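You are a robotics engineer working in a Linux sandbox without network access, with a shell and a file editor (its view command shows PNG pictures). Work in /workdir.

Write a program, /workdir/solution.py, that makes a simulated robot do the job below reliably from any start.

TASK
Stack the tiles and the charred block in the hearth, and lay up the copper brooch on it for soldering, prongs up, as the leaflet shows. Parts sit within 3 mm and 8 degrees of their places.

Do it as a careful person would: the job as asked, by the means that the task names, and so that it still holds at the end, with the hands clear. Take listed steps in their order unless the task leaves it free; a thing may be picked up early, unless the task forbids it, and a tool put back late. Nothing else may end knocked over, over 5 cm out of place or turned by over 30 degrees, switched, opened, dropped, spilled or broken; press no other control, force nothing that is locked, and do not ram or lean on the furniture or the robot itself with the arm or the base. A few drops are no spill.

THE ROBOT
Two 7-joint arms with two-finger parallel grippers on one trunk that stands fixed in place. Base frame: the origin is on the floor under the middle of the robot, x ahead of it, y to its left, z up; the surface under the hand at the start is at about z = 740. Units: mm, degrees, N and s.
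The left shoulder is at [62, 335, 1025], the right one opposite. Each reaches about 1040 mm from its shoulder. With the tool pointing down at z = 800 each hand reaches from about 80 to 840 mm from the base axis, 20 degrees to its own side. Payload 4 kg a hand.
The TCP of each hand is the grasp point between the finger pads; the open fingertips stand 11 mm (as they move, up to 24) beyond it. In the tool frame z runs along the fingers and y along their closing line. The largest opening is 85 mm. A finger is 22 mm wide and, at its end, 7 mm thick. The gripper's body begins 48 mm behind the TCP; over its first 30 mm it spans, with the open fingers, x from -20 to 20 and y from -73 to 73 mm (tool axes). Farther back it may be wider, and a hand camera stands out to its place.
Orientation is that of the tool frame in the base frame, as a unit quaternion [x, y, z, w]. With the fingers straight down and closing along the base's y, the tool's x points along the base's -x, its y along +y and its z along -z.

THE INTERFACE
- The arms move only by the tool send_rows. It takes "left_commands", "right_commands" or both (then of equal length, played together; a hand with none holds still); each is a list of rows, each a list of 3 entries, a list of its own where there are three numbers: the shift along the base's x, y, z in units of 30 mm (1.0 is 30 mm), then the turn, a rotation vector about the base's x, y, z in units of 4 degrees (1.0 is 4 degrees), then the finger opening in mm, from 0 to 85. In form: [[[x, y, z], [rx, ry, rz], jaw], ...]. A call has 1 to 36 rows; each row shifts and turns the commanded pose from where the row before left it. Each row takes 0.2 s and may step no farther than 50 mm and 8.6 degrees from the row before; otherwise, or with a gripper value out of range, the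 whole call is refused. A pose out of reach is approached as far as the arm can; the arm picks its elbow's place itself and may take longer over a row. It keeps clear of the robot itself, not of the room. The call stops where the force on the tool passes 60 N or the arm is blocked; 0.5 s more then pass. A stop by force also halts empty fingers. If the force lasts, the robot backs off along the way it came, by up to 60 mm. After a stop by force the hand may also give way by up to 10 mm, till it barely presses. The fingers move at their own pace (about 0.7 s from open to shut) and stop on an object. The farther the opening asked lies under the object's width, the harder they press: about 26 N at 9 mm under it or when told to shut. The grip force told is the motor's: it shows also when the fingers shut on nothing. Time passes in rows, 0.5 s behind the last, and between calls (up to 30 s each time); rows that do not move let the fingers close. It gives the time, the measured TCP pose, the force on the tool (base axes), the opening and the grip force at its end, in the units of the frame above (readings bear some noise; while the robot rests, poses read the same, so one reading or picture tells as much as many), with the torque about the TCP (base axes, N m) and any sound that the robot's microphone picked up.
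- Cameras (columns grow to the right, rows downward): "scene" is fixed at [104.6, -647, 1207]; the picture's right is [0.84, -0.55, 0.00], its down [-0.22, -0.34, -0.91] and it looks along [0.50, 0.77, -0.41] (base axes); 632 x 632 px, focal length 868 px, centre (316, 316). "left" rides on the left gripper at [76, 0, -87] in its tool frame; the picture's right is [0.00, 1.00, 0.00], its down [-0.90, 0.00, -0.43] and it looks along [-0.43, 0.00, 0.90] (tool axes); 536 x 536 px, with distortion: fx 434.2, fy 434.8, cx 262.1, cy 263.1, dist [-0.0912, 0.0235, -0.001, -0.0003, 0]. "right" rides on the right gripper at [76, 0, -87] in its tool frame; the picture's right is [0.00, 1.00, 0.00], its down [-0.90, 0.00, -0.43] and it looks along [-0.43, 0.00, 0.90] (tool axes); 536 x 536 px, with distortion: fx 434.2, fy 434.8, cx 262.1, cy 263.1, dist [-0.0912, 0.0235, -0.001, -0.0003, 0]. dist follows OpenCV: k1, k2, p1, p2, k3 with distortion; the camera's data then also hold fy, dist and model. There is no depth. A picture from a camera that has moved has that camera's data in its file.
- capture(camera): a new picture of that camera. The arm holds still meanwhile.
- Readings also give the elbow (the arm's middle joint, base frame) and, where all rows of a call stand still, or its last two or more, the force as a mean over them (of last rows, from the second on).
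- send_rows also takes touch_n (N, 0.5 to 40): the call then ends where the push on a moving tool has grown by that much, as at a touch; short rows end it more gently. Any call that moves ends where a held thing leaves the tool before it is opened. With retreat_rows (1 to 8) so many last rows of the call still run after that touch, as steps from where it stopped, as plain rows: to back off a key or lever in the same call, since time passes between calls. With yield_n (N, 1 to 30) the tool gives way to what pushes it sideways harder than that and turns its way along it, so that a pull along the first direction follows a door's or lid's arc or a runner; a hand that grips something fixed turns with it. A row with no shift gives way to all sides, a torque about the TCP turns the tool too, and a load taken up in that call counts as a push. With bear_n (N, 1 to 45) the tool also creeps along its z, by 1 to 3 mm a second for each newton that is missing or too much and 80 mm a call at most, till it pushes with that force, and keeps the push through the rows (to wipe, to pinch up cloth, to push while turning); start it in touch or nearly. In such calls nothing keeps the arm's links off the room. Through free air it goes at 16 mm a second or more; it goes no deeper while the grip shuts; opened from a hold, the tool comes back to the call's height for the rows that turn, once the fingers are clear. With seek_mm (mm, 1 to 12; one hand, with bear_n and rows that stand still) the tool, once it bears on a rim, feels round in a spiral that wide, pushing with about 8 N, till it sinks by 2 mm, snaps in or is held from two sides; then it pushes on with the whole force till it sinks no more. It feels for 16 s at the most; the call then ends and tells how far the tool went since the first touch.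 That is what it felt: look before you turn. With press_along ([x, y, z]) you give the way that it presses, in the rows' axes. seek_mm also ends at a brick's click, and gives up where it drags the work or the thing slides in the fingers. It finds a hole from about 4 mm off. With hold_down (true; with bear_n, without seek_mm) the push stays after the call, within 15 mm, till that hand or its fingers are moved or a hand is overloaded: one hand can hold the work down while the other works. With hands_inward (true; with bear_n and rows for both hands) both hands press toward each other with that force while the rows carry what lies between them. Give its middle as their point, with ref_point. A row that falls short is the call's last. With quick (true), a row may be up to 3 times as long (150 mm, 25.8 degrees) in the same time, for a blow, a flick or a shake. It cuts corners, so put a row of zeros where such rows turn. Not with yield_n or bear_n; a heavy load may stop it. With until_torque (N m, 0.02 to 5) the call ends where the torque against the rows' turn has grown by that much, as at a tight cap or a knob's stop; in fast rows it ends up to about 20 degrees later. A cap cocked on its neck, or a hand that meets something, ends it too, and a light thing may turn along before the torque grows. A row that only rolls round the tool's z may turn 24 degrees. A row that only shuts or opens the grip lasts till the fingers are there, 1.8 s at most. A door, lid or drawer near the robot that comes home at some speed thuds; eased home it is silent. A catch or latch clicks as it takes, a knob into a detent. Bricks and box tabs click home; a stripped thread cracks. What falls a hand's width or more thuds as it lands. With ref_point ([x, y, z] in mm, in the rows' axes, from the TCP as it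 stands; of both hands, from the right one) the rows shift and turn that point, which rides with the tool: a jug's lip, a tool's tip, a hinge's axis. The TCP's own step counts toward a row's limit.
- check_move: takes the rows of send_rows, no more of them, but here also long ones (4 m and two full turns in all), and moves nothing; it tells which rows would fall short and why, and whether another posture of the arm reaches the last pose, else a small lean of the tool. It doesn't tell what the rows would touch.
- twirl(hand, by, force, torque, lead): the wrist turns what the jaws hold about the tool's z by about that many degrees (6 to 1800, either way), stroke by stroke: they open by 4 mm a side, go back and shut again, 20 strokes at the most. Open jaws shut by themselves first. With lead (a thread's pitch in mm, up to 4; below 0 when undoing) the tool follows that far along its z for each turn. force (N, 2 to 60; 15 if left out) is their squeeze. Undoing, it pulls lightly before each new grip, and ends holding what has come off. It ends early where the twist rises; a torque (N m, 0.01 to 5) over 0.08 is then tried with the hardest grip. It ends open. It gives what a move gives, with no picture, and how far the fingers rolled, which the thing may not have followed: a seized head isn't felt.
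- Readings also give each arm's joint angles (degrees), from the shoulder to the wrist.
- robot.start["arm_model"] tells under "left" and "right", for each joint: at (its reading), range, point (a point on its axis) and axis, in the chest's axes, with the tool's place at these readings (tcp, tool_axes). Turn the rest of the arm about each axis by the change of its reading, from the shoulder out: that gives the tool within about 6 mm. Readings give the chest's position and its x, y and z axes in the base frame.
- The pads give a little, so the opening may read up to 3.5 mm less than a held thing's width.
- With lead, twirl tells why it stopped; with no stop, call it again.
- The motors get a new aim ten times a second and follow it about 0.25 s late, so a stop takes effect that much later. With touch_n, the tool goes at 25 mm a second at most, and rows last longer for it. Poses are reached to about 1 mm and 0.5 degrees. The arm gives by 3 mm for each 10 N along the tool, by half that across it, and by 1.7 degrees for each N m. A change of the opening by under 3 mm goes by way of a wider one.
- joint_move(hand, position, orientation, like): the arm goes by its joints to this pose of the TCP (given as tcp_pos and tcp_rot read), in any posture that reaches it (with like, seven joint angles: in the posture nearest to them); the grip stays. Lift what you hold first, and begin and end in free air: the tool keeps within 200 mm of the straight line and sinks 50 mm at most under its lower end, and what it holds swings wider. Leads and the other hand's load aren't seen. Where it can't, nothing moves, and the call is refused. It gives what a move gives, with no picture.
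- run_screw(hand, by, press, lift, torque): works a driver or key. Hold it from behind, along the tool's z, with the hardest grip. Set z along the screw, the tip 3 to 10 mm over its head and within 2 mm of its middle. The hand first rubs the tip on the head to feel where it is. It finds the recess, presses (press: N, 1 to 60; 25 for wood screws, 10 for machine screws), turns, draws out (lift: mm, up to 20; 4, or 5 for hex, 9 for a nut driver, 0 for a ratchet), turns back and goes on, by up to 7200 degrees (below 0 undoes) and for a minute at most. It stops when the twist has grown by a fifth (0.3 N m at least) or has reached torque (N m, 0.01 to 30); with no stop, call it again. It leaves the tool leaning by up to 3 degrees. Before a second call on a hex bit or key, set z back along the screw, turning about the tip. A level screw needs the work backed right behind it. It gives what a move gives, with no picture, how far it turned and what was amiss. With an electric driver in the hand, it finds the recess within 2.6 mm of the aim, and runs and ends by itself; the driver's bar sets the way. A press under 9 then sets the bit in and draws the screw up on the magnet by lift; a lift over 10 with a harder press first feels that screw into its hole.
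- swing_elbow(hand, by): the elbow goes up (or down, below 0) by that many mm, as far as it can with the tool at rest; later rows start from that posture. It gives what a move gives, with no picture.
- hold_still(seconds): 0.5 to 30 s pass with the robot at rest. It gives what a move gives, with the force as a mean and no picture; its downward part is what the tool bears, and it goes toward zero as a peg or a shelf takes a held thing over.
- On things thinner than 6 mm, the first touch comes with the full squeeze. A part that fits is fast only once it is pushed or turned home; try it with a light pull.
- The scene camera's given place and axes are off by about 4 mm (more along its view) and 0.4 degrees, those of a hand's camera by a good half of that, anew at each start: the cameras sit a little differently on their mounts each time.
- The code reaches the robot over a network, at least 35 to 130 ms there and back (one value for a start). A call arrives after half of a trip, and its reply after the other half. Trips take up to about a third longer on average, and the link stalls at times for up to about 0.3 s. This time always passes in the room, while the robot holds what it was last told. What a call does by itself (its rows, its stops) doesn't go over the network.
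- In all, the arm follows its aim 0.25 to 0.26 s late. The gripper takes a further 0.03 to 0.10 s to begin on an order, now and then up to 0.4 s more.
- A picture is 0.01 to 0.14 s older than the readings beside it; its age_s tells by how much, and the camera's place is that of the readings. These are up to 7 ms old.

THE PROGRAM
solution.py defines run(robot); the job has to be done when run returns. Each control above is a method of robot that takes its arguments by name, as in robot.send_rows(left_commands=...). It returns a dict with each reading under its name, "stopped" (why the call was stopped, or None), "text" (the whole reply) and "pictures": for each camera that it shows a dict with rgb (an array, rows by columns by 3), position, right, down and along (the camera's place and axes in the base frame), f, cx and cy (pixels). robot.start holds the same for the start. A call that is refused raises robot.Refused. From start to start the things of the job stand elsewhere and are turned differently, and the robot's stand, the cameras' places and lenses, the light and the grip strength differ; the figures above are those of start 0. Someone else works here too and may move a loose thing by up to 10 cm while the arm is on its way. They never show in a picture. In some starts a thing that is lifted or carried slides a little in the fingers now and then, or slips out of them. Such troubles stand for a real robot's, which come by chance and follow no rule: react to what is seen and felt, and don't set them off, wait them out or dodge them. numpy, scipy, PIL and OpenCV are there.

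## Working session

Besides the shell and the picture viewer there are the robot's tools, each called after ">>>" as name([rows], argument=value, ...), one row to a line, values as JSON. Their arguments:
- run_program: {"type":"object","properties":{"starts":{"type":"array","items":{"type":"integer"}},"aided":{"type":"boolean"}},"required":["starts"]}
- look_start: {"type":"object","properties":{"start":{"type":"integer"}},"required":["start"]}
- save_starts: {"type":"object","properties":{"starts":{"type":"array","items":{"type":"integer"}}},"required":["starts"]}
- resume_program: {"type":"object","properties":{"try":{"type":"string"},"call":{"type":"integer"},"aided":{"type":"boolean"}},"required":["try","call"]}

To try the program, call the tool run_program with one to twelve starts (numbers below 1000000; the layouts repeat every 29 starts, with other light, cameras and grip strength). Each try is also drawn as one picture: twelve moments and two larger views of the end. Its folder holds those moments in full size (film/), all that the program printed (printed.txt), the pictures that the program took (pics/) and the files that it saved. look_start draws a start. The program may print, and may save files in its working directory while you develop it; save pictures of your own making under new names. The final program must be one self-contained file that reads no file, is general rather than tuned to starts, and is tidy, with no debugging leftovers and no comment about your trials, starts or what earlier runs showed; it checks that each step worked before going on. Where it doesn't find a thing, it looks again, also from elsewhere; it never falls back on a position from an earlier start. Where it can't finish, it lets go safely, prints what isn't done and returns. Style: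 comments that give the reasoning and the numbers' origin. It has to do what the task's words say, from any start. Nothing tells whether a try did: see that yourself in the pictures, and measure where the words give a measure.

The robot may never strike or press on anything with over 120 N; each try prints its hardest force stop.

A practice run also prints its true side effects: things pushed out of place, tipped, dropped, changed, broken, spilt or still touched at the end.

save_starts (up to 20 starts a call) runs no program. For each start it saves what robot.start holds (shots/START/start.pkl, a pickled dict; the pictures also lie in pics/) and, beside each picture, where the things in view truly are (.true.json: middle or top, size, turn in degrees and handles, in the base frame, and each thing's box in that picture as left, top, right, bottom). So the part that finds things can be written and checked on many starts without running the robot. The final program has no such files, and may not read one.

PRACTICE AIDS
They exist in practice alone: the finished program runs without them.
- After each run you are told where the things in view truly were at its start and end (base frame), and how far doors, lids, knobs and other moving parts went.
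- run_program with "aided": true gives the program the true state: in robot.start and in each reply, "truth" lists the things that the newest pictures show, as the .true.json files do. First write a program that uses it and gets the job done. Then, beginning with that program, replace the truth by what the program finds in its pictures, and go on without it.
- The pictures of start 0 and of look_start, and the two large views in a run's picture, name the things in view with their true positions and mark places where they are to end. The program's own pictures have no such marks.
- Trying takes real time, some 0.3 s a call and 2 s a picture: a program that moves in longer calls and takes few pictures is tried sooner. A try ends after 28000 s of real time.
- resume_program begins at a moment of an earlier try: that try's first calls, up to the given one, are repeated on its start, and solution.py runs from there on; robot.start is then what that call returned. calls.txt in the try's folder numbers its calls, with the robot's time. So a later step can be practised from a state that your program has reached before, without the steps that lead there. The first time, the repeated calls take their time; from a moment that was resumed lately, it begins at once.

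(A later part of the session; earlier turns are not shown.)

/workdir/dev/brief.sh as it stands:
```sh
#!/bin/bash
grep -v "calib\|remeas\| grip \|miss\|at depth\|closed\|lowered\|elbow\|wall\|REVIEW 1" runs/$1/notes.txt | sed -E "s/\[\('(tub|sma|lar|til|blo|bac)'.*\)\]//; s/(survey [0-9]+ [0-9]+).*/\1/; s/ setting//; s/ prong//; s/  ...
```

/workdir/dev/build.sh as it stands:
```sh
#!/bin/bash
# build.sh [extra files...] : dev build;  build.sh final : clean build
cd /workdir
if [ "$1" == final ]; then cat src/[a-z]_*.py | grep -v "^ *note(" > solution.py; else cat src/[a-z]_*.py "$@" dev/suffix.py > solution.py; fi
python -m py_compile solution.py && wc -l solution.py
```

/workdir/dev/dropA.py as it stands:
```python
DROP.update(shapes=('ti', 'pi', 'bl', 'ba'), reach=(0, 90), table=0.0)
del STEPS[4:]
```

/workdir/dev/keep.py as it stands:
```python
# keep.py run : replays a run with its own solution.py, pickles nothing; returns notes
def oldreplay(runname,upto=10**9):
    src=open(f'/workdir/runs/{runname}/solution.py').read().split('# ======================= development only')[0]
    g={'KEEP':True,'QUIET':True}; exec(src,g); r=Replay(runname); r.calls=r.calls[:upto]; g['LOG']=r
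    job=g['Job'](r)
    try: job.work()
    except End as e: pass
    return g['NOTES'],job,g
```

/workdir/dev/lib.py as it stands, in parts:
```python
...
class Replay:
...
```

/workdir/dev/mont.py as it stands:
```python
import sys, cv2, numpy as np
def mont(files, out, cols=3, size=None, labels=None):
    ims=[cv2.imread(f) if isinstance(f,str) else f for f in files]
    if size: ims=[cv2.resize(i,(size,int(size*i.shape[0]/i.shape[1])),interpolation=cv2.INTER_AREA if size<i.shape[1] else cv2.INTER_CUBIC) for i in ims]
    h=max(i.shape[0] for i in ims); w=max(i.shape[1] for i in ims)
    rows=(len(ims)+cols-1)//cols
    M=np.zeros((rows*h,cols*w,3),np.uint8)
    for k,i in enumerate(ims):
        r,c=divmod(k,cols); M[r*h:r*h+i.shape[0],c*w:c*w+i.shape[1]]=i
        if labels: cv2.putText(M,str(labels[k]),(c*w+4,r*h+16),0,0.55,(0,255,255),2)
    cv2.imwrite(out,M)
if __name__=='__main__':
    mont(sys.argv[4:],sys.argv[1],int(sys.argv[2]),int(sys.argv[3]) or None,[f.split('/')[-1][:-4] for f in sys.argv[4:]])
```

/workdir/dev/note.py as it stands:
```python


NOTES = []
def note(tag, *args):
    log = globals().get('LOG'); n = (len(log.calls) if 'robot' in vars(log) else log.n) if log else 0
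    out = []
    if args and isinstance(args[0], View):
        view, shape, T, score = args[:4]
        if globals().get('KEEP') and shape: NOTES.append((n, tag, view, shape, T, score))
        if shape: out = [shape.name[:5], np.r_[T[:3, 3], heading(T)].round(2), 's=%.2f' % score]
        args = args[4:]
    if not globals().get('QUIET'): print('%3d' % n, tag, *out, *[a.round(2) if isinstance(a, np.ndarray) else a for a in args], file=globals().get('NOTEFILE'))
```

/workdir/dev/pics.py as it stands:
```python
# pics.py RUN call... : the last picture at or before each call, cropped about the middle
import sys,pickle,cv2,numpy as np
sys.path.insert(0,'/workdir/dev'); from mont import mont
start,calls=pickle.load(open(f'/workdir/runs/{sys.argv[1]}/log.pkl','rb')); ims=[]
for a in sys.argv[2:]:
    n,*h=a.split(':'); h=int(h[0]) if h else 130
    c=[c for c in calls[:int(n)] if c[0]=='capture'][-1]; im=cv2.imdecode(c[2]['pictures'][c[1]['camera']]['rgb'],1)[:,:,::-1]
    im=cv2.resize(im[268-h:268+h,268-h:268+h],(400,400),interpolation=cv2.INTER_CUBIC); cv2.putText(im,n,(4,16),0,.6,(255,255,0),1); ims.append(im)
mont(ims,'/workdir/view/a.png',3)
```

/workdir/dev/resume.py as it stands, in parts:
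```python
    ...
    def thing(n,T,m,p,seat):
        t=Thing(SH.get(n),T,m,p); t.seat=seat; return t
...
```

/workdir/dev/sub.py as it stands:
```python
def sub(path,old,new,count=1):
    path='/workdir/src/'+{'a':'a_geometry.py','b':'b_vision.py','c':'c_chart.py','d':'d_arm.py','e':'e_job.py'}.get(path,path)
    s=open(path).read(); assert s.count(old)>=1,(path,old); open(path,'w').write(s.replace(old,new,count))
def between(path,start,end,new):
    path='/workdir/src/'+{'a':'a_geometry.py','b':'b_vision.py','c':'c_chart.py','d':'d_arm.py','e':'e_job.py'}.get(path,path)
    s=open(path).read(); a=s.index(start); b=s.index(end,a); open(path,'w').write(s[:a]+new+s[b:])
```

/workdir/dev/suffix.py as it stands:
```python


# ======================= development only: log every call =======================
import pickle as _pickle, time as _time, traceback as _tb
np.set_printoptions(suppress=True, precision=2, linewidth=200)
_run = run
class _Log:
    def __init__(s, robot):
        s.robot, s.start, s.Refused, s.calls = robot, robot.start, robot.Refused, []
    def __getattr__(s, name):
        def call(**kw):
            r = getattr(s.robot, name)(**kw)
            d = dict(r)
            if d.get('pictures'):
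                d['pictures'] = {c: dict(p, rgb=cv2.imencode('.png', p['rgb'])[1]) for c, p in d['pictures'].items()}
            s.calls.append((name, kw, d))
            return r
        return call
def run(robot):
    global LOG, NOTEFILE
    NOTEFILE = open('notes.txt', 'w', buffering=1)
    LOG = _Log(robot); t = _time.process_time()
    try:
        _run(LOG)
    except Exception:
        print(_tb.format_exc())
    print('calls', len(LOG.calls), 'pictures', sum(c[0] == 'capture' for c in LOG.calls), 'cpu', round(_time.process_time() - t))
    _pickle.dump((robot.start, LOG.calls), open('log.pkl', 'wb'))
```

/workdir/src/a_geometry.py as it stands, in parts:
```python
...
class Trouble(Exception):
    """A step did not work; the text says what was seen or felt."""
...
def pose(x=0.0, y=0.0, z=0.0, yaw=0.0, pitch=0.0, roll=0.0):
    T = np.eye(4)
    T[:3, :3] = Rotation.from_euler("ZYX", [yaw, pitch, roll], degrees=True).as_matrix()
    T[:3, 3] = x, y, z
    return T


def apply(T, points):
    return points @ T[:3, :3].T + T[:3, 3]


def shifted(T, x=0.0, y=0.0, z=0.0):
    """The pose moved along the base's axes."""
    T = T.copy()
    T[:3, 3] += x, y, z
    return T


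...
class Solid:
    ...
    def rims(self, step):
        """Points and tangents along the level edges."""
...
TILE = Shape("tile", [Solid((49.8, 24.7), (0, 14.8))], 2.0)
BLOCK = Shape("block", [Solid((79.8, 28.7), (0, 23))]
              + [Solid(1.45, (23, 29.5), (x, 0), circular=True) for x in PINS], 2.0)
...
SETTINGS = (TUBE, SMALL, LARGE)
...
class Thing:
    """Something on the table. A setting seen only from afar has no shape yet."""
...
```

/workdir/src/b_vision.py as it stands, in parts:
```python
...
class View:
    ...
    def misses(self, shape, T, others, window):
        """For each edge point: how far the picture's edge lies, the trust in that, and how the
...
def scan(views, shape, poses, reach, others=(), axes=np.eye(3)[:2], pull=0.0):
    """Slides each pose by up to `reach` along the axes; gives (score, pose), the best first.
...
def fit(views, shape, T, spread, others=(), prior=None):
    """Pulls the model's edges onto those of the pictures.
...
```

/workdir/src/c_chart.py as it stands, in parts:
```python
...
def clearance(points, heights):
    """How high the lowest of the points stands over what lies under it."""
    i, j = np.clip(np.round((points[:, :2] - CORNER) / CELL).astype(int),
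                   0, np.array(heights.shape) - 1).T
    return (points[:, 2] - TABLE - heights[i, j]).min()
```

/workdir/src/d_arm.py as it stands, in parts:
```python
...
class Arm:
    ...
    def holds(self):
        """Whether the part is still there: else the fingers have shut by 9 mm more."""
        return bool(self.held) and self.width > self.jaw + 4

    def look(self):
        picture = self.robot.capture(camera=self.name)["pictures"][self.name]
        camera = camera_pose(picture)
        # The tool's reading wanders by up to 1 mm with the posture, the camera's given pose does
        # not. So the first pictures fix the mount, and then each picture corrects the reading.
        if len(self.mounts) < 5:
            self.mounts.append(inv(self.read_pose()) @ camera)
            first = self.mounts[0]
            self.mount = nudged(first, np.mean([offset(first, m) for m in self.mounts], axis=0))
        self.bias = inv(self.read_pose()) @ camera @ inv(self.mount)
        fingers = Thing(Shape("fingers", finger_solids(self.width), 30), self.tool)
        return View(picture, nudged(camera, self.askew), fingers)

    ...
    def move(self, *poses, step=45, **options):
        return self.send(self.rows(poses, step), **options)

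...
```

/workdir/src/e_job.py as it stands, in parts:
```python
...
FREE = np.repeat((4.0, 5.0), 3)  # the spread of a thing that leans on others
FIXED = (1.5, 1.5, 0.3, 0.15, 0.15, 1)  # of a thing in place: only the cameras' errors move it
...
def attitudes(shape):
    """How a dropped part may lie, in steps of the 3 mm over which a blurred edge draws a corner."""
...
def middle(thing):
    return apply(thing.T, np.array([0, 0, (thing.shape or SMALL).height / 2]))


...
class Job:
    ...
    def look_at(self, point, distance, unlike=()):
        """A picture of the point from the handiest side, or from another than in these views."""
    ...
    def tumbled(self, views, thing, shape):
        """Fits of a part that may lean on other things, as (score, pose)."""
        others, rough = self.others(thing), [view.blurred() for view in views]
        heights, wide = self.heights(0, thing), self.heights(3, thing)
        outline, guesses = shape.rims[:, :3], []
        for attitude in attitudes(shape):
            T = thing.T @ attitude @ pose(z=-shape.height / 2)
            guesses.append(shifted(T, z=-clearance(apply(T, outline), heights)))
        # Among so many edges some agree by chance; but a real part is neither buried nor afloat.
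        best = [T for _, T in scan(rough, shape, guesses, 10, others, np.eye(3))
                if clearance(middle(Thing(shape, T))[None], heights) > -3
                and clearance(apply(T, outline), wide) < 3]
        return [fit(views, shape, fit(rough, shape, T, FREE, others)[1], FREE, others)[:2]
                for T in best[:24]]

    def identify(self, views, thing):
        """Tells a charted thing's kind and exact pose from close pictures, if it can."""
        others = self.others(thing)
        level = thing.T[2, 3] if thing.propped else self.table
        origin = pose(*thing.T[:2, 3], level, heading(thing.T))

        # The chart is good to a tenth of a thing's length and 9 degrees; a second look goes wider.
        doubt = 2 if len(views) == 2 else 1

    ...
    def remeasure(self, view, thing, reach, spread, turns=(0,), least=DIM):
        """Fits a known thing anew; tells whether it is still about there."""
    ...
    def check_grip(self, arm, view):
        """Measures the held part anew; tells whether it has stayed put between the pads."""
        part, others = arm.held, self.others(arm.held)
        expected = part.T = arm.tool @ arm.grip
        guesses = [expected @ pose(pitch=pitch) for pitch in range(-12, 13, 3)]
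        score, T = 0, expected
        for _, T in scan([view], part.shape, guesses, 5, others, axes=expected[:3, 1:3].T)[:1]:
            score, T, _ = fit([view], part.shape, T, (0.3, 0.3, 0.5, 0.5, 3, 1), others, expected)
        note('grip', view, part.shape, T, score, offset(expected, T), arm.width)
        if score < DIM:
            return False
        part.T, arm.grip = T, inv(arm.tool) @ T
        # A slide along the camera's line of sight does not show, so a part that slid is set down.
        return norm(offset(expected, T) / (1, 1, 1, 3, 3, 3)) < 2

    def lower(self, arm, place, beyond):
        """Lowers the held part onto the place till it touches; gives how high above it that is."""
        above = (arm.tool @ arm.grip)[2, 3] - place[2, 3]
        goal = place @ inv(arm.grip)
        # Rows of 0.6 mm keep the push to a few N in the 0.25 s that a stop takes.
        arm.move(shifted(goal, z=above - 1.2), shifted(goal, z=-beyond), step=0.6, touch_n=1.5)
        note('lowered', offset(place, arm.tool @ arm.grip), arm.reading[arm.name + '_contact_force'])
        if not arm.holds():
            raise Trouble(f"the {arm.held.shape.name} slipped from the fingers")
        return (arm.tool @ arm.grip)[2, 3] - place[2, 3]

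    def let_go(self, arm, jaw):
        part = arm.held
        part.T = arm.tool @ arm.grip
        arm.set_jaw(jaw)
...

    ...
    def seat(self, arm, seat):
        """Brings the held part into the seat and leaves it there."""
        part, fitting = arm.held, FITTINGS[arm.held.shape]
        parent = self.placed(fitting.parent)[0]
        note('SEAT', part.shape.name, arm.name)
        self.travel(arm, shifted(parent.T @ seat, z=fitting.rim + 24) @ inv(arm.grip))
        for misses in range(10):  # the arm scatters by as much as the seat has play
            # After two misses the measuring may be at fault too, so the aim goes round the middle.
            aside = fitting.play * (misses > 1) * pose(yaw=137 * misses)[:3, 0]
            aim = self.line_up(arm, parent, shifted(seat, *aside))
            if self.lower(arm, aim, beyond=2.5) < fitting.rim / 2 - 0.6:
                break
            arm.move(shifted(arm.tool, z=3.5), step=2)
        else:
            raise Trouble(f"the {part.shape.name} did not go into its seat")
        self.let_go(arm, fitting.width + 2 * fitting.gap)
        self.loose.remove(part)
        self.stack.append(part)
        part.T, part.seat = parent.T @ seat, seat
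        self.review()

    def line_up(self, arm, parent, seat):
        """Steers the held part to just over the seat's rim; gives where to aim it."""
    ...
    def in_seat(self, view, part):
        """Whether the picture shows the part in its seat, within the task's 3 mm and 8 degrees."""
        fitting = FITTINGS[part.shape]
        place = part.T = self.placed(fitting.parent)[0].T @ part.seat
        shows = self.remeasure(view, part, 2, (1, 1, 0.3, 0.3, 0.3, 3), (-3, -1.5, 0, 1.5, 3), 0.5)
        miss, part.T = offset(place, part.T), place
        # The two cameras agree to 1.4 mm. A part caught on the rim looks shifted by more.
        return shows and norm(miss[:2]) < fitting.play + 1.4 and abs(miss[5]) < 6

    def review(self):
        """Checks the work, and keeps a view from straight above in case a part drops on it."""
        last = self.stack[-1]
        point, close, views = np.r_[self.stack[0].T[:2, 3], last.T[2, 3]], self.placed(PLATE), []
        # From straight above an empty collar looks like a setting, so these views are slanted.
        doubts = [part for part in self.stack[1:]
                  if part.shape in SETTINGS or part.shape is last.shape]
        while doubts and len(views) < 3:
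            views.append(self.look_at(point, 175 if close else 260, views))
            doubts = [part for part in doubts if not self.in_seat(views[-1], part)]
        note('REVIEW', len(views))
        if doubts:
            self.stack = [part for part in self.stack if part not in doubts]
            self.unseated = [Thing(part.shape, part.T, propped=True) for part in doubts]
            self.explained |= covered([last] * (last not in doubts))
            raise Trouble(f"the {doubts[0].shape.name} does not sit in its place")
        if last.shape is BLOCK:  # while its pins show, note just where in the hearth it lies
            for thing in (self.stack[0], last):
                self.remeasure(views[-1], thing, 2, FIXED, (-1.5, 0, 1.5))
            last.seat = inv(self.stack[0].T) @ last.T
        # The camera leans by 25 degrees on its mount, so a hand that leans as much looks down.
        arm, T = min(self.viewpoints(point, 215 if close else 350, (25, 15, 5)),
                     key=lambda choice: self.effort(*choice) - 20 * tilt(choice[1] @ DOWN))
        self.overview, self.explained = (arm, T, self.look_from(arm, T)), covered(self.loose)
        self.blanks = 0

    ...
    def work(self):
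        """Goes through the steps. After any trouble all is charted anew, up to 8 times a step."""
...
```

```bash
cd /workdir && python dev/seats.py 027 028 | grep -v "^0" | cut -c1-140; python - <<'E'
import sys; sys.path.insert(0,'dev')
from sub import *
between('e','''        for misses in range(10):''','''        self.let_go(arm, fitting.width + 2 * fitting.gap)''','''        misses = []
        while len(misses) < 10:  # the arm scatters by as much as the seat has play
            # After two misses the measuring may be at fault too, so the aim goes round the middle.
            aside = fitting.play * (len(misses) > 1) * pose(yaw=137 * len(misses))[:3, 0]
            height = self.lower(arm, self.line_up(arm, parent, shifted(seat, *aside)), beyond=2.5)
            # In its seat the part stands well under the rim, be that as modelled or as felt.
            rim = max(fitting.rim, np.mean([fitting.rim] + misses))
            if height < rim - fitting.rim / 2 - 0.6:
                break
            misses.append(height)
            arm.move(shifted(arm.tool, z=3.5), step=2)
        else:
            raise Trouble(f"the {part.shape.name} did not go into its seat")
''')
sub('e','''        while doubts and len(views) < 3:
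            views.append(self.look_at(point, 175 if close else 260, views))
''','''        base = close[0] if last.shape in SETTINGS else self.stack[0]
        while doubts and len(views) < 3:
            views.append(self.look_at(point, 175 if close else 260, views))
            self.remeasure(views[-1], base, 2, FIXED)  # so the camera's own error drops out
''')
sub('e','''            for thing in (self.stack[0], last):
                self.remeasure(views[-1], thing, 2, FIXED, (-1.5, 0, 1.5))
            last.seat = inv(self.stack[0].T) @ last.T
''','''            self.remeasure(views[-1], last, 2, FIXED, (-1.5, 0, 1.5))
            last.seat = inv(base.T) @ last.T
''')
sub('e','''        # The two cameras agree to 1.4 mm. A part caught on the rim looks shifted by more.
''','''        # The fits are good to 1.4 mm. A part caught on the rim looks shifted by more.
''')
sub('e','''        part, others = arm.held, self.others(arm.held)
        expected =''','''        arm.check_hold()
        part, others = arm.held, self.others(arm.held)
        expected =''')
sub('e','''        if not arm.holds():
            raise Trouble(f"the {arm.held.shape.name} slipped from the fingers")
''','''        arm.check_hold()
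''')
sub('d','''    def look(self):
''','''    def check_hold(self):
        if not self.holds():
            raise Trouble(f"the {self.held.shape.name} slipped from the fingers")

    def look(self):
''')
E
dev/build.sh dev/note.py; awk '/def seat\(/,/def rescue/' src/e_job.py | grep -v "note("
```

```text
tile [(1, 38), (2, 1), (5, 2), (6, 1), (110, 1)] | ok z [-0.93  0.04  1.23] miss z [1.43 4.47 6.31] | P(ok) by r ['4/6', '4/8', '7/10', '14/
block [(1, 11), (2, 4), (3, 1), (4, 1), (5, 4)] | ok z [0.   0.77 2.68] miss z [4.58 8.39 9.31] | P(ok) by r ['2/3', '3/7', '9/15', '3/11', 
back [(1, 17), (2, 3), (3, 1), (110, 1)] | ok z [-0.19  0.58  2.43] miss z [5.09 6.56 6.9 ] | P(ok) by r ['2/5', '7/8', '3/4', '7/12', '2/7'
tube [(1, 68), (2, 14), (3, 2), (6, 1)] | ok z [-1.68 -0.45  1.38] miss z [1.61 2.49 4.66] | P(ok) by r ['10/17', '22/25', '17/20', '22/25',
small [(1, 53), (2, 18), (3, 7), (4, 4), (6, 1), (7, 1), (102, 1), (110, 1)] | ok z [-1.99 -0.78  0.54] miss z [1.42 2.85 5.03] | P(ok) by r
large [(1, 13), (2, 3), (3, 4), (10, 1)] | ok z [-2.39 -1.2  -0.27] miss z [5.28 6.04 7.03] | P(ok) by r ['4/5', '2/5', '6/11', '6/12', '3/8
1737 solution.py
    def seat(self, arm, seat):
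        """Brings the held part into the seat and leaves it there."""
        part, fitting = arm.held, FITTINGS[arm.held.shape]
        parent = self.placed(fitting.parent)[0]
        self.travel(arm, shifted(parent.T @ seat, z=fitting.rim + 24) @ inv(arm.grip))
        misses = []
        while len(misses) < 10:  # the arm scatters by as much as the seat has play
            # After two misses the measuring may be at fault too, so the aim goes round the middle.
            aside = fitting.play * (len(misses) > 1) * pose(yaw=137 * len(misses))[:3, 0]
            height = self.lower(arm, self.line_up(arm, parent, shifted(seat, *aside)), beyond=2.5)
            # In its seat the part stands well under the rim, be that as modelled or as felt.
            rim = max(fitting.rim, np.mean([fitting.rim] + misses))
            if height < rim - fitting.rim / 2 - 0.6:
                break
            misses.append(height)
            arm.move(shifted(arm.tool, z=3.5), step=2)
        else:
            raise Trouble(f"the {part.shape.name} did not go into its seat")
        self.let_go(arm, fitting.width + 2 * fitting.gap)
        self.loose.remove(part)
        self.stack.append(part)
        part.T, part.seat = parent.T @ seat, seat
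        self.review()

    def line_up(self, arm, parent, seat):
        """Steers the held part to just over the seat's rim; gives where to aim it."""
        part, fitting = arm.held, FITTINGS[arm.held.shape]
        for look in itertools.count():
            view = arm.look()
            if not self.check_grip(arm, view):
                raise Trouble(f"the {part.shape.name} has moved in the fingers")
            # The plate hides the pins, and the block's dark ends are easily taken for the
            # hearth's walls. So it is the hearth that places the block along its length.
            base = self.stack[0] if parent.shape is BLOCK else parent
            if not self.remeasure(view, base, 2, FIXED):
                raise Trouble(f"the {base.shape.name} does not show")
            if base is not parent:
                parent.T = base.T @ parent.seat
                self.remeasure(view, parent, 0, (0.05, *FIXED[1:]))
            place = parent.T @ seat
            miss = offset(place, part.T)
            # The arm overshoots small corrections, so only 0.6 of each is asked for.
            aim = nudged(place, np.clip(0.4 * miss, -0.4, 0.4) * (1, 1, 0, 1, 1, 1))
            if look == 4 or (miss[2] < fitting.rim + 7 and norm(miss[:2]) < fitting.play):
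                return aim
            # It also ignores steps under 0.7 mm, so each correction comes with one in height.
            height = fitting.rim + (2.5 if miss[2] > fitting.rim + 3.3 else 4)
            arm.move(shifted(aim, z=height) @ inv(arm.grip), step=3, touch_n=2)

    def in_seat(self, view, part):
        """Whether the picture shows the part in its seat, within the task's 3 mm and 8 degrees."""
        fitting = FITTINGS[part.shape]
        place = part.T = self.placed(fitting.parent)[0].T @ part.seat
        shows = self.remeasure(view, part, 2, (1, 1, 0.3, 0.3, 0.3, 3), (-3, -1.5, 0, 1.5, 3), 0.5)
        miss, part.T = offset(place, part.T), place
        # The fits are good to 1.4 mm. A part caught on the rim looks shifted by more.
        return shows and norm(miss[:2]) < fitting.play + 1.4 and abs(miss[5]) < 6

    def review(self):
        """Checks the work, and keeps a view from straight above in case a part drops on it."""
        last = self.stack[-1]
        point, close, views = np.r_[self.stack[0].T[:2, 3], last.T[2, 3]], self.placed(PLATE), []
        # From straight above an empty collar looks like a setting, so these views are slanted.
        doubts = [part for part in self.stack[1:]
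                  if part.shape in SETTINGS or part.shape is last.shape]
        base = close[0] if last.shape in SETTINGS else self.stack[0]
        while doubts and len(views) < 3:
            views.append(self.look_at(point, 175 if close else 260, views))
            self.remeasure(views[-1], base, 2, FIXED)  # so the camera's own error drops out
            doubts = [part for part in doubts if not self.in_seat(views[-1], part)]
        if doubts:
            self.stack = [part for part in self.stack if part not in doubts]
            self.unseated = [Thing(part.shape, part.T, propped=True) for part in doubts]
            self.explained |= covered([last] * (last not in doubts))
            raise Trouble(f"the {doubts[0].shape.name} does not sit in its place")
        if last.shape is BLOCK:  # while its pins show, note just where in the hearth it lies
            self.remeasure(views[-1], last, 2, FIXED, (-1.5, 0, 1.5))
            last.seat = inv(base.T) @ last.T
        # The camera leans by 25 degrees on its mount, so a hand that leans as much looks down.
        arm, T = min(self.viewpoints(point, 215 if close else 350, (25, 15, 5)),
                     key=lambda choice: self.effort(*choice) - 20 * tilt(choice[1] @ DOWN))
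        self.overview, self.explained = (arm, T, self.look_from(arm, T)), covered(self.loose)
        self.blanks = 0

    def rescue(self, part):
```

>>> run_program(starts=[140,141,145,146,147,148])

```text
start 140: the program ran to its end; ended at 658 s after 423 calls; force stops 0; side effects: none; picture: runs/029_start140/film.png
truly, at the start (base frame, mm): clay hearth tile middle [614.0, 224.0, 747.0], turned 122.0 degrees; clay hearth tile middle [469.0, 303.0, 747.0], turned 133.0 degrees; pinned charred block middle [680.0, 371.0, 755.0], turned 14.0 degrees; brooch back plate middle [558.0, -185.0, 745.0], turned 128.0 degrees; round tube setting middle [688.0, -119.0, 747.0], turned -165.0 degrees; small prong setting middle [475.0, 89.0, 749.0], turned -104.0 degrees; round tube setting middle [464.0, -243.0, 747.0], turned -124.0 degrees; small prong setting middle [680.0, -198.0, 749.0], turned -134.0 degrees; round tube setting middle [635.0, -143.0, 747.0], turned -79.0 degrees; small prong setting middle [708.0, 103.0, 749.0], turned -56.0 degrees; round tube setting middle [515.0, 31.0, 747.0], turned 176.0 degrees; small prong setting middle [731.0, -49.0, 749.0], turned 83.0 degrees; large prong setting middle [730.0, -104.0, 753.0], turned 169.0 degrees; link plate middle [520.0, -394.0, 744.0], turned -96.0 degrees; link plate middle [605.0, -385.0, 744.0], turned -85.0 degrees; long pendant plate middle [562.0, -484.0, 745.0], turned -86.0 degrees
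truly, at the end (base frame, mm): clay hearth tile middle [611.0, 53.0, 751.0], turned 90.0 degrees; clay hearth tile middle [610.0, -13.0, 751.0], turned -90.0 degrees; pinned charred block middle [609.0, 19.0, 774.0], turned -90.0 degrees; brooch back plate middle [609.0, 19.0, 788.0], turned 89.0 degrees; round tube setting middle [579.0, 8.0, 792.0], turned 141.0 degrees; small prong setting middle [621.0, 47.0, 793.0], turned -24.0 degrees; round tube setting middle [619.0, -11.0, 792.0], turned 107.0 degrees; small prong setting middle [596.0, -10.0, 793.0], turned -113.0 degrees; round tube setting middle [637.0, 30.0, 792.0], turned -39.0 degrees; small prong setting middle [580.0, 31.0, 793.0], turned -24.0 degrees; round tube setting middle [598.0, 47.0, 792.0], turned 166.0 degrees; small prong setting middle [636.0, 6.0, 793.0], turned 156.0 degrees; large prong setting middle [608.0, 19.0, 798.0], turned 178.0 degrees; brooch leaflet middle [880.0, -47.0, 873.0], turned -87.0 degrees; link plate middle [605.0, -385.0, 744.0], turned -85.0 degrees
Looking again, since the tube setting is no longer where it was.
calls 423 pictures 150 cpu 74

start 141: the program ran to its end; ended at 704 s after 494 calls; force stops 0; side effects: none; picture: runs/029_start141/film.png
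truly, at the start (base frame, mm): clay hearth tile middle [409.0, 54.0, 747.0], turned -1.0 degrees; clay hearth tile middle [453.0, 296.0, 747.0], turned 179.0 degrees; pinned charred block middle [610.0, 305.0, 755.0], turned 24.0 degrees; brooch back plate middle [677.0, -107.0, 745.0], turned 105.0 degrees; round tube setting middle [507.0, 37.0, 747.0], turned 119.0 degrees; small prong setting middle [581.0, -198.0, 749.0], turned 75.0 degrees; round tube setting middle [456.0, -111.0, 747.0], turned -21.0 degrees; small prong setting middle [527.0, 196.0, 749.0], turned 79.0 degrees; round tube setting middle [711.0, 48.0, 747.0], turned -31.0 degrees; small prong setting middle [588.0, -141.0, 749.0], turned 22.0 degrees; round tube setting middle [532.0, -77.0, 747.0], turned -144.0 degrees; small prong setting middle [391.0, -124.0, 749.0], turned -41.0 degrees; large prong setting middle [467.0, 46.0, 753.0], turned -113.0 degrees; link plate middle [520.0, -345.0, 744.0], turned -96.0 degrees; link plate middle [605.0, -336.0, 744.0], turned -85.0 degrees; long pendant plate middle [562.0, -434.0, 745.0], turned -86.0 degrees
truly, at the end (base frame, mm): clay hearth tile middle [610.0, 37.0, 751.0], turned 90.0 degrees; clay hearth tile middle [611.0, 102.0, 751.0], turned -90.0 degrees; pinned charred block middle [610.0, 71.0, 774.0], turned -90.0 degrees; brooch back plate middle [609.0, 72.0, 788.0], turned 91.0 degrees; round tube setting middle [596.0, 100.0, 792.0], turned 126.0 degrees; small prong setting middle [599.0, 42.0, 793.0], turned 69.0 degrees; round tube setting middle [638.0, 85.0, 792.0], turned 67.0 degrees; small prong setting middle [581.0, 83.0, 793.0], turned 68.0 degrees; round tube setting middle [622.0, 43.0, 792.0], turned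 -38.0 degrees; small prong setting middle [639.0, 61.0, 793.0], turned 68.0 degrees; round tube setting middle [581.0, 59.0, 792.0], turned -13.0 degrees; small prong setting middle [620.0, 101.0, 793.0], turned -21.0 degrees; large prong setting middle [609.0, 72.0, 798.0], turned -88.0 degrees; brooch leaflet middle [889.0, 71.0, 873.0], turned -88.0 degrees; link plate middle [520.0, -345.0, 744.0], turned -96.0 degrees
Looking again, since the left hand was stopped in row 8 (left hand): the held thing left the tool.
Looking again, since the block did not go into its seat.
calls 494 pictures 179 cpu 77

start 145: the program ran to its end; ended at 643 s after 366 calls; force stops 0; side effects: none; picture: runs/029_start145/film.png
truly, at the start (base frame, mm): clay hearth tile middle [466.0, 149.0, 747.0], turned 73.0 degrees; clay hearth tile middle [531.0, 265.0, 747.0], turned -166.0 degrees; pinned charred block middle [671.0, 407.0, 755.0], turned 90.0 degrees; brooch back plate middle [502.0, -55.0, 745.0], turned 42.0 degrees; round tube setting middle [539.0, 46.0, 747.0], turned -105.0 degrees; small prong setting middle [521.0, -238.0, 749.0], turned 74.0 degrees; round tube setting middle [629.0, -202.0, 747.0], turned 156.0 degrees; small prong setting middle [668.0, -159.0, 749.0], turned 79.0 degrees; round tube setting middle [499.0, 69.0, 747.0], turned -129.0 degrees; small prong setting middle [509.0, -154.0, 749.0], turned -142.0 degrees; round tube setting middle [576.0, -188.0, 747.0], turned -136.0 degrees; small prong setting middle [591.0, -147.0, 749.0], turned 103.0 degrees; large prong setting middle [574.0, -258.0, 753.0], turned 95.0 degrees; link plate middle [570.0, -345.0, 744.0], turned -96.0 degrees; link plate middle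 [655.0, -336.0, 744.0], turned -85.0 degrees; long pendant plate middle [612.0, -434.0, 745.0], turned -86.0 degrees
truly, at the end (base frame, mm): clay hearth tile middle [660.0, 103.0, 751.0], turned 90.0 degrees; clay hearth tile middle [661.0, 37.0, 751.0], turned -90.0 degrees; pinned charred block middle [660.0, 70.0, 774.0], turned 90.0 degrees; brooch back plate middle [659.0, 70.0, 788.0], turned 91.0 degrees; round tube setting middle [631.0, 57.0, 792.0], turned -51.0 degrees; small prong setting middle [670.0, 99.0, 793.0], turned -111.0 degrees; round tube setting middle [688.0, 83.0, 792.0], turned -90.0 degrees; small prong setting middle [648.0, 42.0, 793.0], turned 70.0 degrees; round tube setting middle [647.0, 99.0, 792.0], turned -165.0 degrees; small prong setting middle [688.0, 59.0, 793.0], turned -22.0 degrees; round tube setting middle [671.0, 42.0, 792.0], turned -127.0 degrees; small prong setting middle [630.0, 81.0, 793.0], turned 67.0 degrees; large prong setting middle [659.0, 71.0, 798.0], turned -179.0 degrees; brooch leaflet middle [850.0, 69.0, 873.0], turned -97.0 degrees; link plate middle [570.0, -345.0, 744.0], turned -96.0 degrees
calls 366 pictures 126 cpu 89

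start 146: the program ran to its end; ended at 1359 s after 716 calls; force stops 0; side effects: none; picture: runs/029_start146/film.png
truly, at the start (base frame, mm): clay hearth tile middle [521.0, 150.0, 747.0], turned -153.0 degrees; clay hearth tile middle [847.0, 91.0, 747.0], turned -2.0 degrees; pinned charred block middle [815.0, 264.0, 755.0], turned -90.0 degrees; brooch back plate middle [499.0, -33.0, 745.0], turned 170.0 degrees; round tube setting middle [614.0, 112.0, 747.0], turned 101.0 degrees; small prong setting middle [626.0, -204.0, 749.0], turned -174.0 degrees; round tube setting middle [510.0, -135.0, 747.0], turned -32.0 degrees; small prong setting middle [628.0, 191.0, 749.0], turned 6.0 degrees; round tube setting middle [554.0, -149.0, 747.0], turned 168.0 degrees; small prong setting middle [718.0, -75.0, 749.0], turned 103.0 degrees; round tube setting middle [833.0, -132.0, 747.0], turned 85.0 degrees; small prong setting middle [552.0, -218.0, 749.0], turned -102.0 degrees; large prong setting middle [704.0, -194.0, 753.0], turned 23.0 degrees; link plate middle [620.0, -345.0, 744.0], turned -96.0 degrees; link plate middle [705.0, -336.0, 744.0], turned -85.0 degrees; long pendant plate middle [662.0, -434.0, 745.0], turned -86.0 degrees
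truly, at the end (base frame, mm): clay hearth tile middle [710.0, 36.0, 751.0], turned -90.0 degrees; clay hearth tile middle [711.0, 103.0, 751.0], turned 90.0 degrees; pinned charred block middle [711.0, 70.0, 774.0], turned -90.0 degrees; brooch back plate middle [712.0, 70.0, 788.0], turned -90.0 degrees; round tube setting middle [700.0, 98.0, 792.0], turned 94.0 degrees; small prong setting middle [700.0, 41.0, 793.0], turned -113.0 degrees; round tube setting middle [740.0, 82.0, 792.0], turned -9.0 degrees; small prong setting middle [683.0, 81.0, 793.0], turned -22.0 degrees; round tube setting middle [683.0, 58.0, 792.0], turned -79.0 degrees; small prong setting middle [723.0, 98.0, 793.0], turned 158.0 degrees; round tube setting middle [724.0, 41.0, 792.0], turned 135.0 degrees; small prong setting middle [740.0, 58.0, 793.0], turned -110.0 degrees; large prong setting middle [712.0, 69.0, 798.0], turned 90.0 degrees; brooch leaflet middle [987.0, 70.0, 873.0], turned -90.0 degrees; link plate middle [705.0, -336.0, 744.0], turned -85.0 degrees; link plate middle [620.0, -345.0, 744.0], turned -96.0 degrees
Looking again, since the left hand was stopped in row 11 (left hand): the held thing left the tool.
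Looking again, since it does not show how the dropped block lies.
Looking again, since it does not show how the dropped block lies.
Looking again, since it does not show how the dropped block lies.
Looking again, since it does not show how the dropped block lies.
Looking again, since the tube setting is no longer where it was.
calls 716 pictures 231 cpu 309

start 147: the program ran to its end; ended at 768 s after 432 calls; force stops 0; side effects: none; picture: runs/029_start147/film.png
truly, at the start (base frame, mm): clay hearth tile middle [460.0, 118.0, 747.0], turned -151.0 degrees; clay hearth tile middle [766.0, 248.0, 747.0], turned 170.0 degrees; pinned charred block middle [712.0, 408.0, 755.0], turned 168.0 degrees; brooch back plate middle [522.0, -200.0, 745.0], turned 95.0 degrees; round tube setting middle [777.0, 48.0, 747.0], turned -86.0 degrees; small prong setting middle [554.0, 134.0, 749.0], turned 37.0 degrees; round tube setting middle [520.0, 8.0, 747.0], turned 145.0 degrees; small prong setting middle [721.0, -277.0, 749.0], turned 165.0 degrees; round tube setting middle [723.0, -141.0, 747.0], turned -75.0 degrees; small prong setting middle [585.0, -122.0, 749.0], turned 132.0 degrees; round tube setting middle [758.0, 96.0, 747.0], turned 8.0 degrees; small prong setting middle [737.0, -51.0, 749.0], turned 80.0 degrees; large prong setting middle [648.0, -129.0, 753.0], turned -20.0 degrees; link plate middle [570.0, -295.0, 744.0], turned -96.0 degrees; link plate middle [655.0, -286.0, 744.0], turned -85.0 degrees; long pendant plate middle [612.0, -384.0, 745.0], turned -86.0 degrees
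truly, at the end (base frame, mm): clay hearth tile middle [660.0, 87.0, 751.0], turned -90.0 degrees; clay hearth tile middle [659.0, 153.0, 751.0], turned 90.0 degrees; pinned charred block middle [661.0, 119.0, 774.0], turned -90.0 degrees; brooch back plate middle [661.0, 118.0, 788.0], turned -93.0 degrees; round tube setting middle [651.0, 148.0, 792.0], turned 159.0 degrees; small prong setting middle [633.0, 131.0, 793.0], turned 65.0 degrees; round tube setting middle [631.0, 108.0, 792.0], turned -166.0 degrees; small prong setting middle [674.0, 146.0, 793.0], turned -116.0 degrees; round tube setting middle [690.0, 128.0, 792.0], turned 34.0 degrees; small prong setting middle [689.0, 105.0, 793.0], turned 155.0 degrees; round tube setting middle [671.0, 89.0, 792.0], turned -2.0 degrees; small prong setting middle [647.0, 91.0, 793.0], turned 65.0 degrees; large prong setting middle [660.0, 119.0, 798.0], turned -3.0 degrees; brooch leaflet middle [918.0, 129.0, 873.0], turned -89.0 degrees; link plate middle [570.0, -295.0, 744.0], turned -96.0 degrees; long pendant plate middle [612.0, -384.0, 745.0], turned -86.0 degrees
Looking again, since no tube setting was found within reach.
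calls 432 pictures 144 cpu 105

start 148: the program ran to its end; ended at 738 s after 479 calls; force stops 0; side effects: none; picture: runs/029_start148/film.png
truly, at the start (base frame, mm): clay hearth tile middle [459.0, 204.0, 747.0], turned -57.0 degrees; clay hearth tile middle [401.0, 373.0, 747.0], turned 143.0 degrees; pinned charred block middle [595.0, 363.0, 755.0], turned 76.0 degrees; brooch back plate middle [705.0, -15.0, 745.0], turned 45.0 degrees; round tube setting middle [587.0, -19.0, 747.0], turned -60.0 degrees; small prong setting middle [783.0, -118.0, 749.0], turned -138.0 degrees; round tube setting middle [690.0, -110.0, 747.0], turned 147.0 degrees; small prong setting middle [427.0, -105.0, 749.0], turned 86.0 degrees; round tube setting middle [402.0, -37.0, 747.0], turned -167.0 degrees; small prong setting middle [485.0, 20.0, 749.0], turned 2.0 degrees; round tube setting middle [549.0, -166.0, 747.0], turned 56.0 degrees; small prong setting middle [639.0, -99.0, 749.0], turned -87.0 degrees; large prong setting middle [370.0, 19.0, 753.0], turned 77.0 degrees; link plate middle [520.0, -295.0, 744.0], turned -96.0 degrees; link plate middle [605.0, -286.0, 744.0], turned -85.0 degrees; long pendant plate middle [562.0, -384.0, 745.0], turned -86.0 degrees
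truly, at the end (base frame, mm): clay hearth tile middle [610.0, 152.0, 751.0], turned -90.0 degrees; clay hearth tile middle [610.0, 88.0, 751.0], turned -90.0 degrees; pinned charred block middle [611.0, 119.0, 774.0], turned 90.0 degrees; brooch back plate middle [611.0, 118.0, 788.0], turned 89.0 degrees; round tube setting middle [582.0, 107.0, 792.0], turned -69.0 degrees; small prong setting middle [599.0, 90.0, 793.0], turned 155.0 degrees; round tube setting middle [622.0, 89.0, 792.0], turned 93.0 degrees; small prong setting middle [624.0, 147.0, 793.0], turned -114.0 degrees; round tube setting middle [600.0, 147.0, 792.0], turned -147.0 degrees; small prong setting middle [583.0, 131.0, 793.0], turned -24.0 degrees; round tube setting middle [640.0, 130.0, 792.0], turned -179.0 degrees; small prong setting middle [640.0, 106.0, 793.0], turned -113.0 degrees; large prong setting middle [612.0, 118.0, 798.0], turned 88.0 degrees; brooch leaflet middle [879.0, 135.0, 873.0], turned -88.0 degrees
Looking again, since the block has moved in the fingers.
calls 479 pictures 168 cpu 105
```

```bash
cd /workdir; dev/brief.sh 029_start146 115 | awk '/SEAT block/{f=1} /SEAT back/{exit} f' | grep -v "TROUBLE the left\|^ *[0-9]* TROUBLE it" | head -48; echo; grep calibrated runs/029_start141/notes.txt | tail -1;  awk '/SEAT/{buf=""} {buf=buf $0 "\n"} /did not go/{printf "%s",buf; exit}' runs/029_start141/notes.txt | sed -E 's/  +/ /g' | awk '/grip/{g=$0} /remeasure/{r=$0} /lowered/{print substr(g,1,52) " | " substr(r,21,32) " | " substr($0,12,22)}'
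```

```text
159 SEAT block left
160 STOP [714.52 83.83 810.68] [710.65 72.02 818.32] 51.6 [-0.5, -1.4, 0.4]
164 stray block [735. 180. 740.35 90. ] s=0.37 [124. 74.]
182 survey 11 11
192 identify block [730.15 172.27 770.45 89.81] s=0.49 3 TILT 7 PROPPED
200 stray block [734. 182. 740.35 90. ] s=0.37 [120. 72.]
219 survey 11 11
229 identify block [730.29 172.52 770.96 89.86] s=0.48 3 TILT 7 PROPPED
238 stray block [735. 180. 740.35 90. ] s=0.38 [124. 74.]
257 survey 11 11
267 identify block [729.79 172.14 770.98 89.77] s=0.52 3 TILT 7 PROPPED
275 stray block [735. 180. 740.35 90. ] s=0.37 [124. 74.]
294 survey 11 11
304 identify block [729.98 172.03 771.66 89.67] s=0.50 3 TILT 6 PROPPED
312 stray block [735. 151. 740.35 90. ] s=0.38 [ 74. 182.]
331 survey 11 11
341 identify block [730. 140.85 767.55 89.73] s=0.79 3 TILT 7 PROPPED
341 PICK block left [730. 140.85] 0 lean 2 0
351 SET DOWN [732. 280. 740.34]
358 identify block [731.4 278.9 740.61 89.37] s=1.04 1 
358 PICK block left [731.4 278.9] 0 lean 0 0
363 SEAT block left
376 identify back [499.4 -32.49 740.12 79.89] s=1.00 1 
376 holes [1.18, -0.01]
376 PICK back plate left [499.4 -32.49] 180 lean 0 0

 54 calibrated [ -0.82   0.24  -8.47   0.1    0.05   0.02  -2.68  -0.67   1.54  -0.04   0.06   0.09 610.45  70.4  740.38  89.89] rms 0.63
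154 grip block [610.92 70.29 768.15 90. ] s=0.80 [ 0 | [610.43 71.04 739.5 89.87] s=0.9 |  [ 0.32 0.83 8.75 0.04
157 grip block [610.31 70.36 770.93 90. ] s=0.78 [-0 | [610.38 70.87 739.5 89.95] s=0.9 |  [ 1.47 -0.11 8.93 -0.
162 grip block [610.89 70.53 767.76 90.02] s=0.78 [- | [610.46 71.02 739.64 89.88] s=0. |  [ 0.63 -0.32 9.22 0.0
167 grip block [610.69 71.71 767.67 89.99] s=0.79 [  | [610.59 70.84 739.55 89.87] s=0. |  [-0.22 -0.14 8.93 -0.
172 grip block [610.22 70.46 767.3 89.95] s=0.77 [ 0 | [610.62 70.93 739.47 89.92] s=0. |  [1.18 0.22 5.53 0.06 
177 grip block [611.22 71.27 771.06 89.9 ] s=0.80 [- | [610.26 70.69 739.53 89.91] s=0. |  [-0.17 0.78 8.12 -0. 
182 grip block [610.21 69.97 767.88 89.89] s=0.77 [- | [610.73 70.8 739.62 89.91] s=0.9 |  [ 0.61 -0.26 8.46 -0.
189 grip block [610.74 70.27 769.07 89.89] s=0.79 [  | [610.34 70.98 739.46 89.87] s=0. |  [ 0.08 -1.29 9.11 -0.
194 grip block [610.73 71.38 769.45 89.9 ] s=0.80 [  | [610.47 71.06 739.52 89.79] s=1. |  [ 0.34 0.15 9.13 -0.0
199 grip block [609.32 71.46 767.89 89.9 ] s=0.80 [- | [610.41 71.55 739.64 89.72] s=0. |  [ 0.68 -1.37 8.85 -0.
```

```bash
cd /workdir && python dev/pics.py 029_start146 164:268 184:268 188:268 192:268 312:268 341:268
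```

```text
(no output)
```

View /workdir/view/a.png

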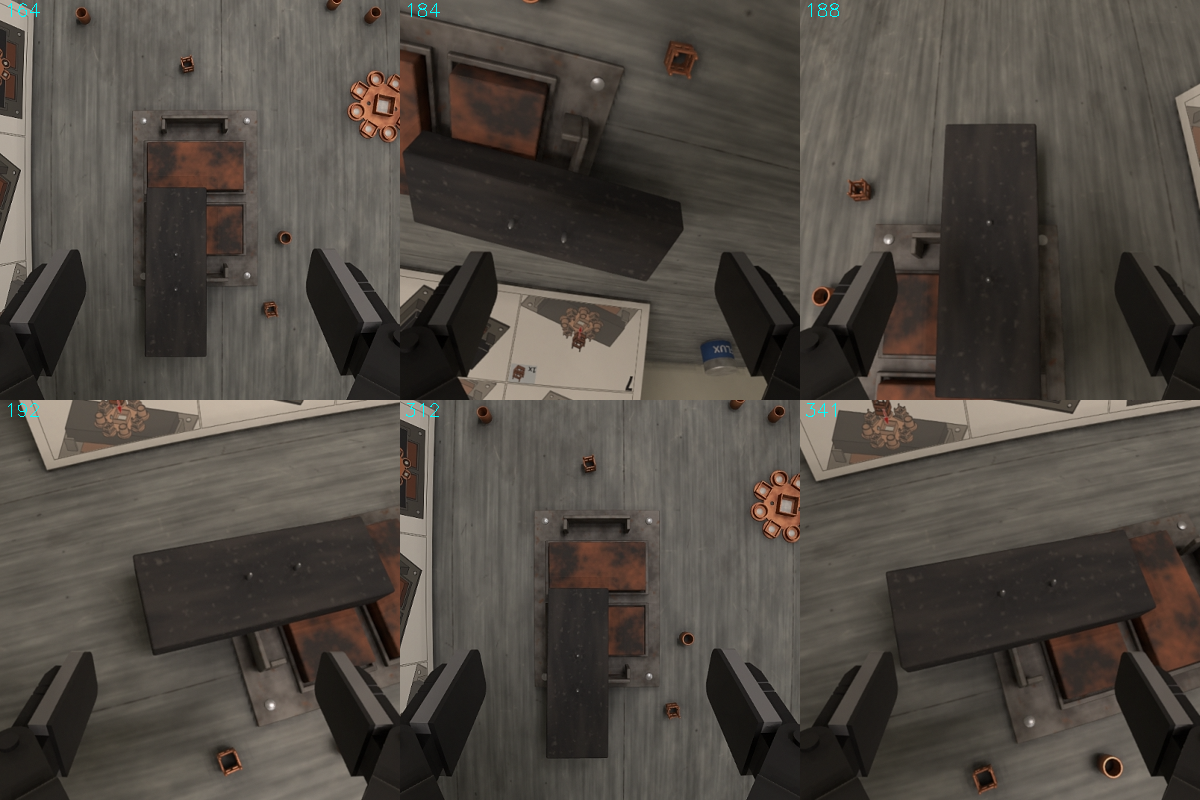

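```bash
cd /workdir && python - <<'E'
import sys; sys.path.insert(0,'dev')
from sub import *
between('e','''        outline, guesses = shape.rims[:, :3], []
''','''    def identify(''','''        outline = shape.rims[:, :3]

        def likely(guesses):
            # Among so many edges some agree by chance; a real part is neither buried nor afloat.
            return [T for _, T in scan(rough, shape, guesses, 10, others, np.eye(3))
                    if clearance(middle(Thing(shape, T))[None], heights) > -3
                    and clearance(apply(T, outline), wide) < 3]

        poses = [thing.T @ attitude @ pose(z=-shape.height / 2) for attitude in attitudes(shape)]
        best = likely([shifted(T, z=-clearance(apply(T, outline), heights)) for T in poses])[:24]
        if shape in (TILE, BLOCK):  # an end as dark as the hearth is missing from the first guess
            slides = shape.half[0] * np.linspace(-0.8, 0.8, 9)
            best += likely([T @ pose(x) for T in best[:4] for x in slides])[:6]
        return [fit(views, shape, fit(rough, shape, T, FREE, others)[1], FREE, others)[:2]
                for T in best]

''')
sub('e','''            # After two misses the measuring may be at fault too, so the aim goes round the middle.
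            aside = fitting.play * (len(misses) > 1) * pose(yaw=137 * len(misses))[:3, 0]
''','''            # After two misses the measuring may be at fault too, so the aim goes round the
            # middle; after six, twice as wide.
            aside = fitting.play * ((len(misses) + 2) // 4) * pose(yaw=137 * len(misses))[:3, 0]
''')
E
cat > /tmp/t.py <<'E'
exec(open('/workdir/dev/lib.py').read())
LOG=Replay('029_start146'); LOG.calls=LOG.calls[:192]; KEEP=False; QUIET=False; job=Job(LOG)
try: job.work()
except End as e: print('END',e)
E
export OMP_NUM_THREADS=1 OPENBLAS_NUM_THREADS=1; time timeout 500 python /tmp/t.py | tail -5 | sed -E "s/\[\('blo.*\)\]//" | cut -c1-150
```

```text
182 wall 636.0
182 survey 11 11 [('back ', 498, -32), ('?', 707, -194), ('?', 719, -74), ('?', 836, -131), ('?', 553, -218), ('?', 629, 192), ('?', 627, -204), ('?',
192 identify block [729.88 140.65 767.15  89.78] s=0.84 3  TILT 7 PROPPED
192 PICK block left [729.88 140.65] 0 lean 2 0
END call 192: send_rows vs None
real	1m15.995s
user	1m18.681s
sys	0m1.510s
```

```bash
cd /workdir && cat dev/drop.py dev/dropA.py | head -50; dev/build.sh dev/note.py dev/drop.py dev/dropA.py
```

```text
# development only: let parts fall over the hearth, to practise the recovery
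DROP = dict(rate=1.0, reach=(0, 120), shapes=None, table=0.15)
_seat = Job.seat
def _dropping_seat(self, arm, seat):
    if not hasattr(self, 'rng'):
        self.rng = np.random.default_rng(int(abs(self.stack[0].T[0, 3]) * 1000) % 100000); self.dropped = set()
    part = arm.held; step = len(self.undone())
    if step in self.dropped or (DROP['shapes'] and part.shape.name[:2] not in DROP['shapes']) or self.rng.random() > DROP['rate']:
        return _seat(self, arm, seat)
    self.dropped.add(step)
    far = self.rng.uniform(*DROP['reach']) if self.rng.random() > DROP['table'] else 200
    if part.shape in SETTINGS and far < 200: far *= 0.75
    fitting = FITTINGS[part.shape]; place = self.placed(fitting.parent)[0].T @ seat
    if self.rng.random() < DROP.get('rest', 0):
        off = self.rng.uniform(-14, 14, 2); note('TESTDROP at rest', part.shape.name, off)
        self.travel(arm, shifted(place, *off, fitting.rim + 24) @ inv(arm.grip))
        arm.set_jaw(fitting.width + 14); arm.held = None
        raise Trouble('test drop')
    rows0 = arm.rows
    def rows(poses, step):
        out = rows0(poses, step); p = arm.tool[:3, 3].copy(); off = (arm.tool @ arm.grip)[:3, 3] - p
        for k, row in enumerate(out):
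            p += 30 * np.array(row[0])
            if k >= 2 and (norm((p + off - place[:3, 3])[:2]) < far + 25 or k == len(out) - 1): break
        out = out[:k + 3] + [[[0, 0, 0], [0, 0, 0], 0] for _ in range(2)]
        for row in out[k:]: row[2] = min(85, fitting.width + 14)
        arm.jaw = out[-1][2]
        return out
    arm.rows = rows
    note('TESTDROP', part.shape.name, round(far))
    try:
        self.travel(arm, shifted(place, z=fitting.rim + 24) @ inv(arm.grip))
    except Trouble:
        pass
    finally:
        del arm.rows
    raise Trouble('test drop')
Job.seat = _dropping_seat
_travel = Job.travel
def _travel_once(self, arm, goal):
    if 'rows' in vars(arm):   # the drop's own carry
        move = arm.move
        def once(*a, **k):
            move(*a, **k); raise Trouble('test drop')
        arm.move = once
        try: _travel(self, arm, goal)
        finally: del arm.move
    return _travel(self, arm, goal)
Job.travel = _travel_once
1795 solution.py
```

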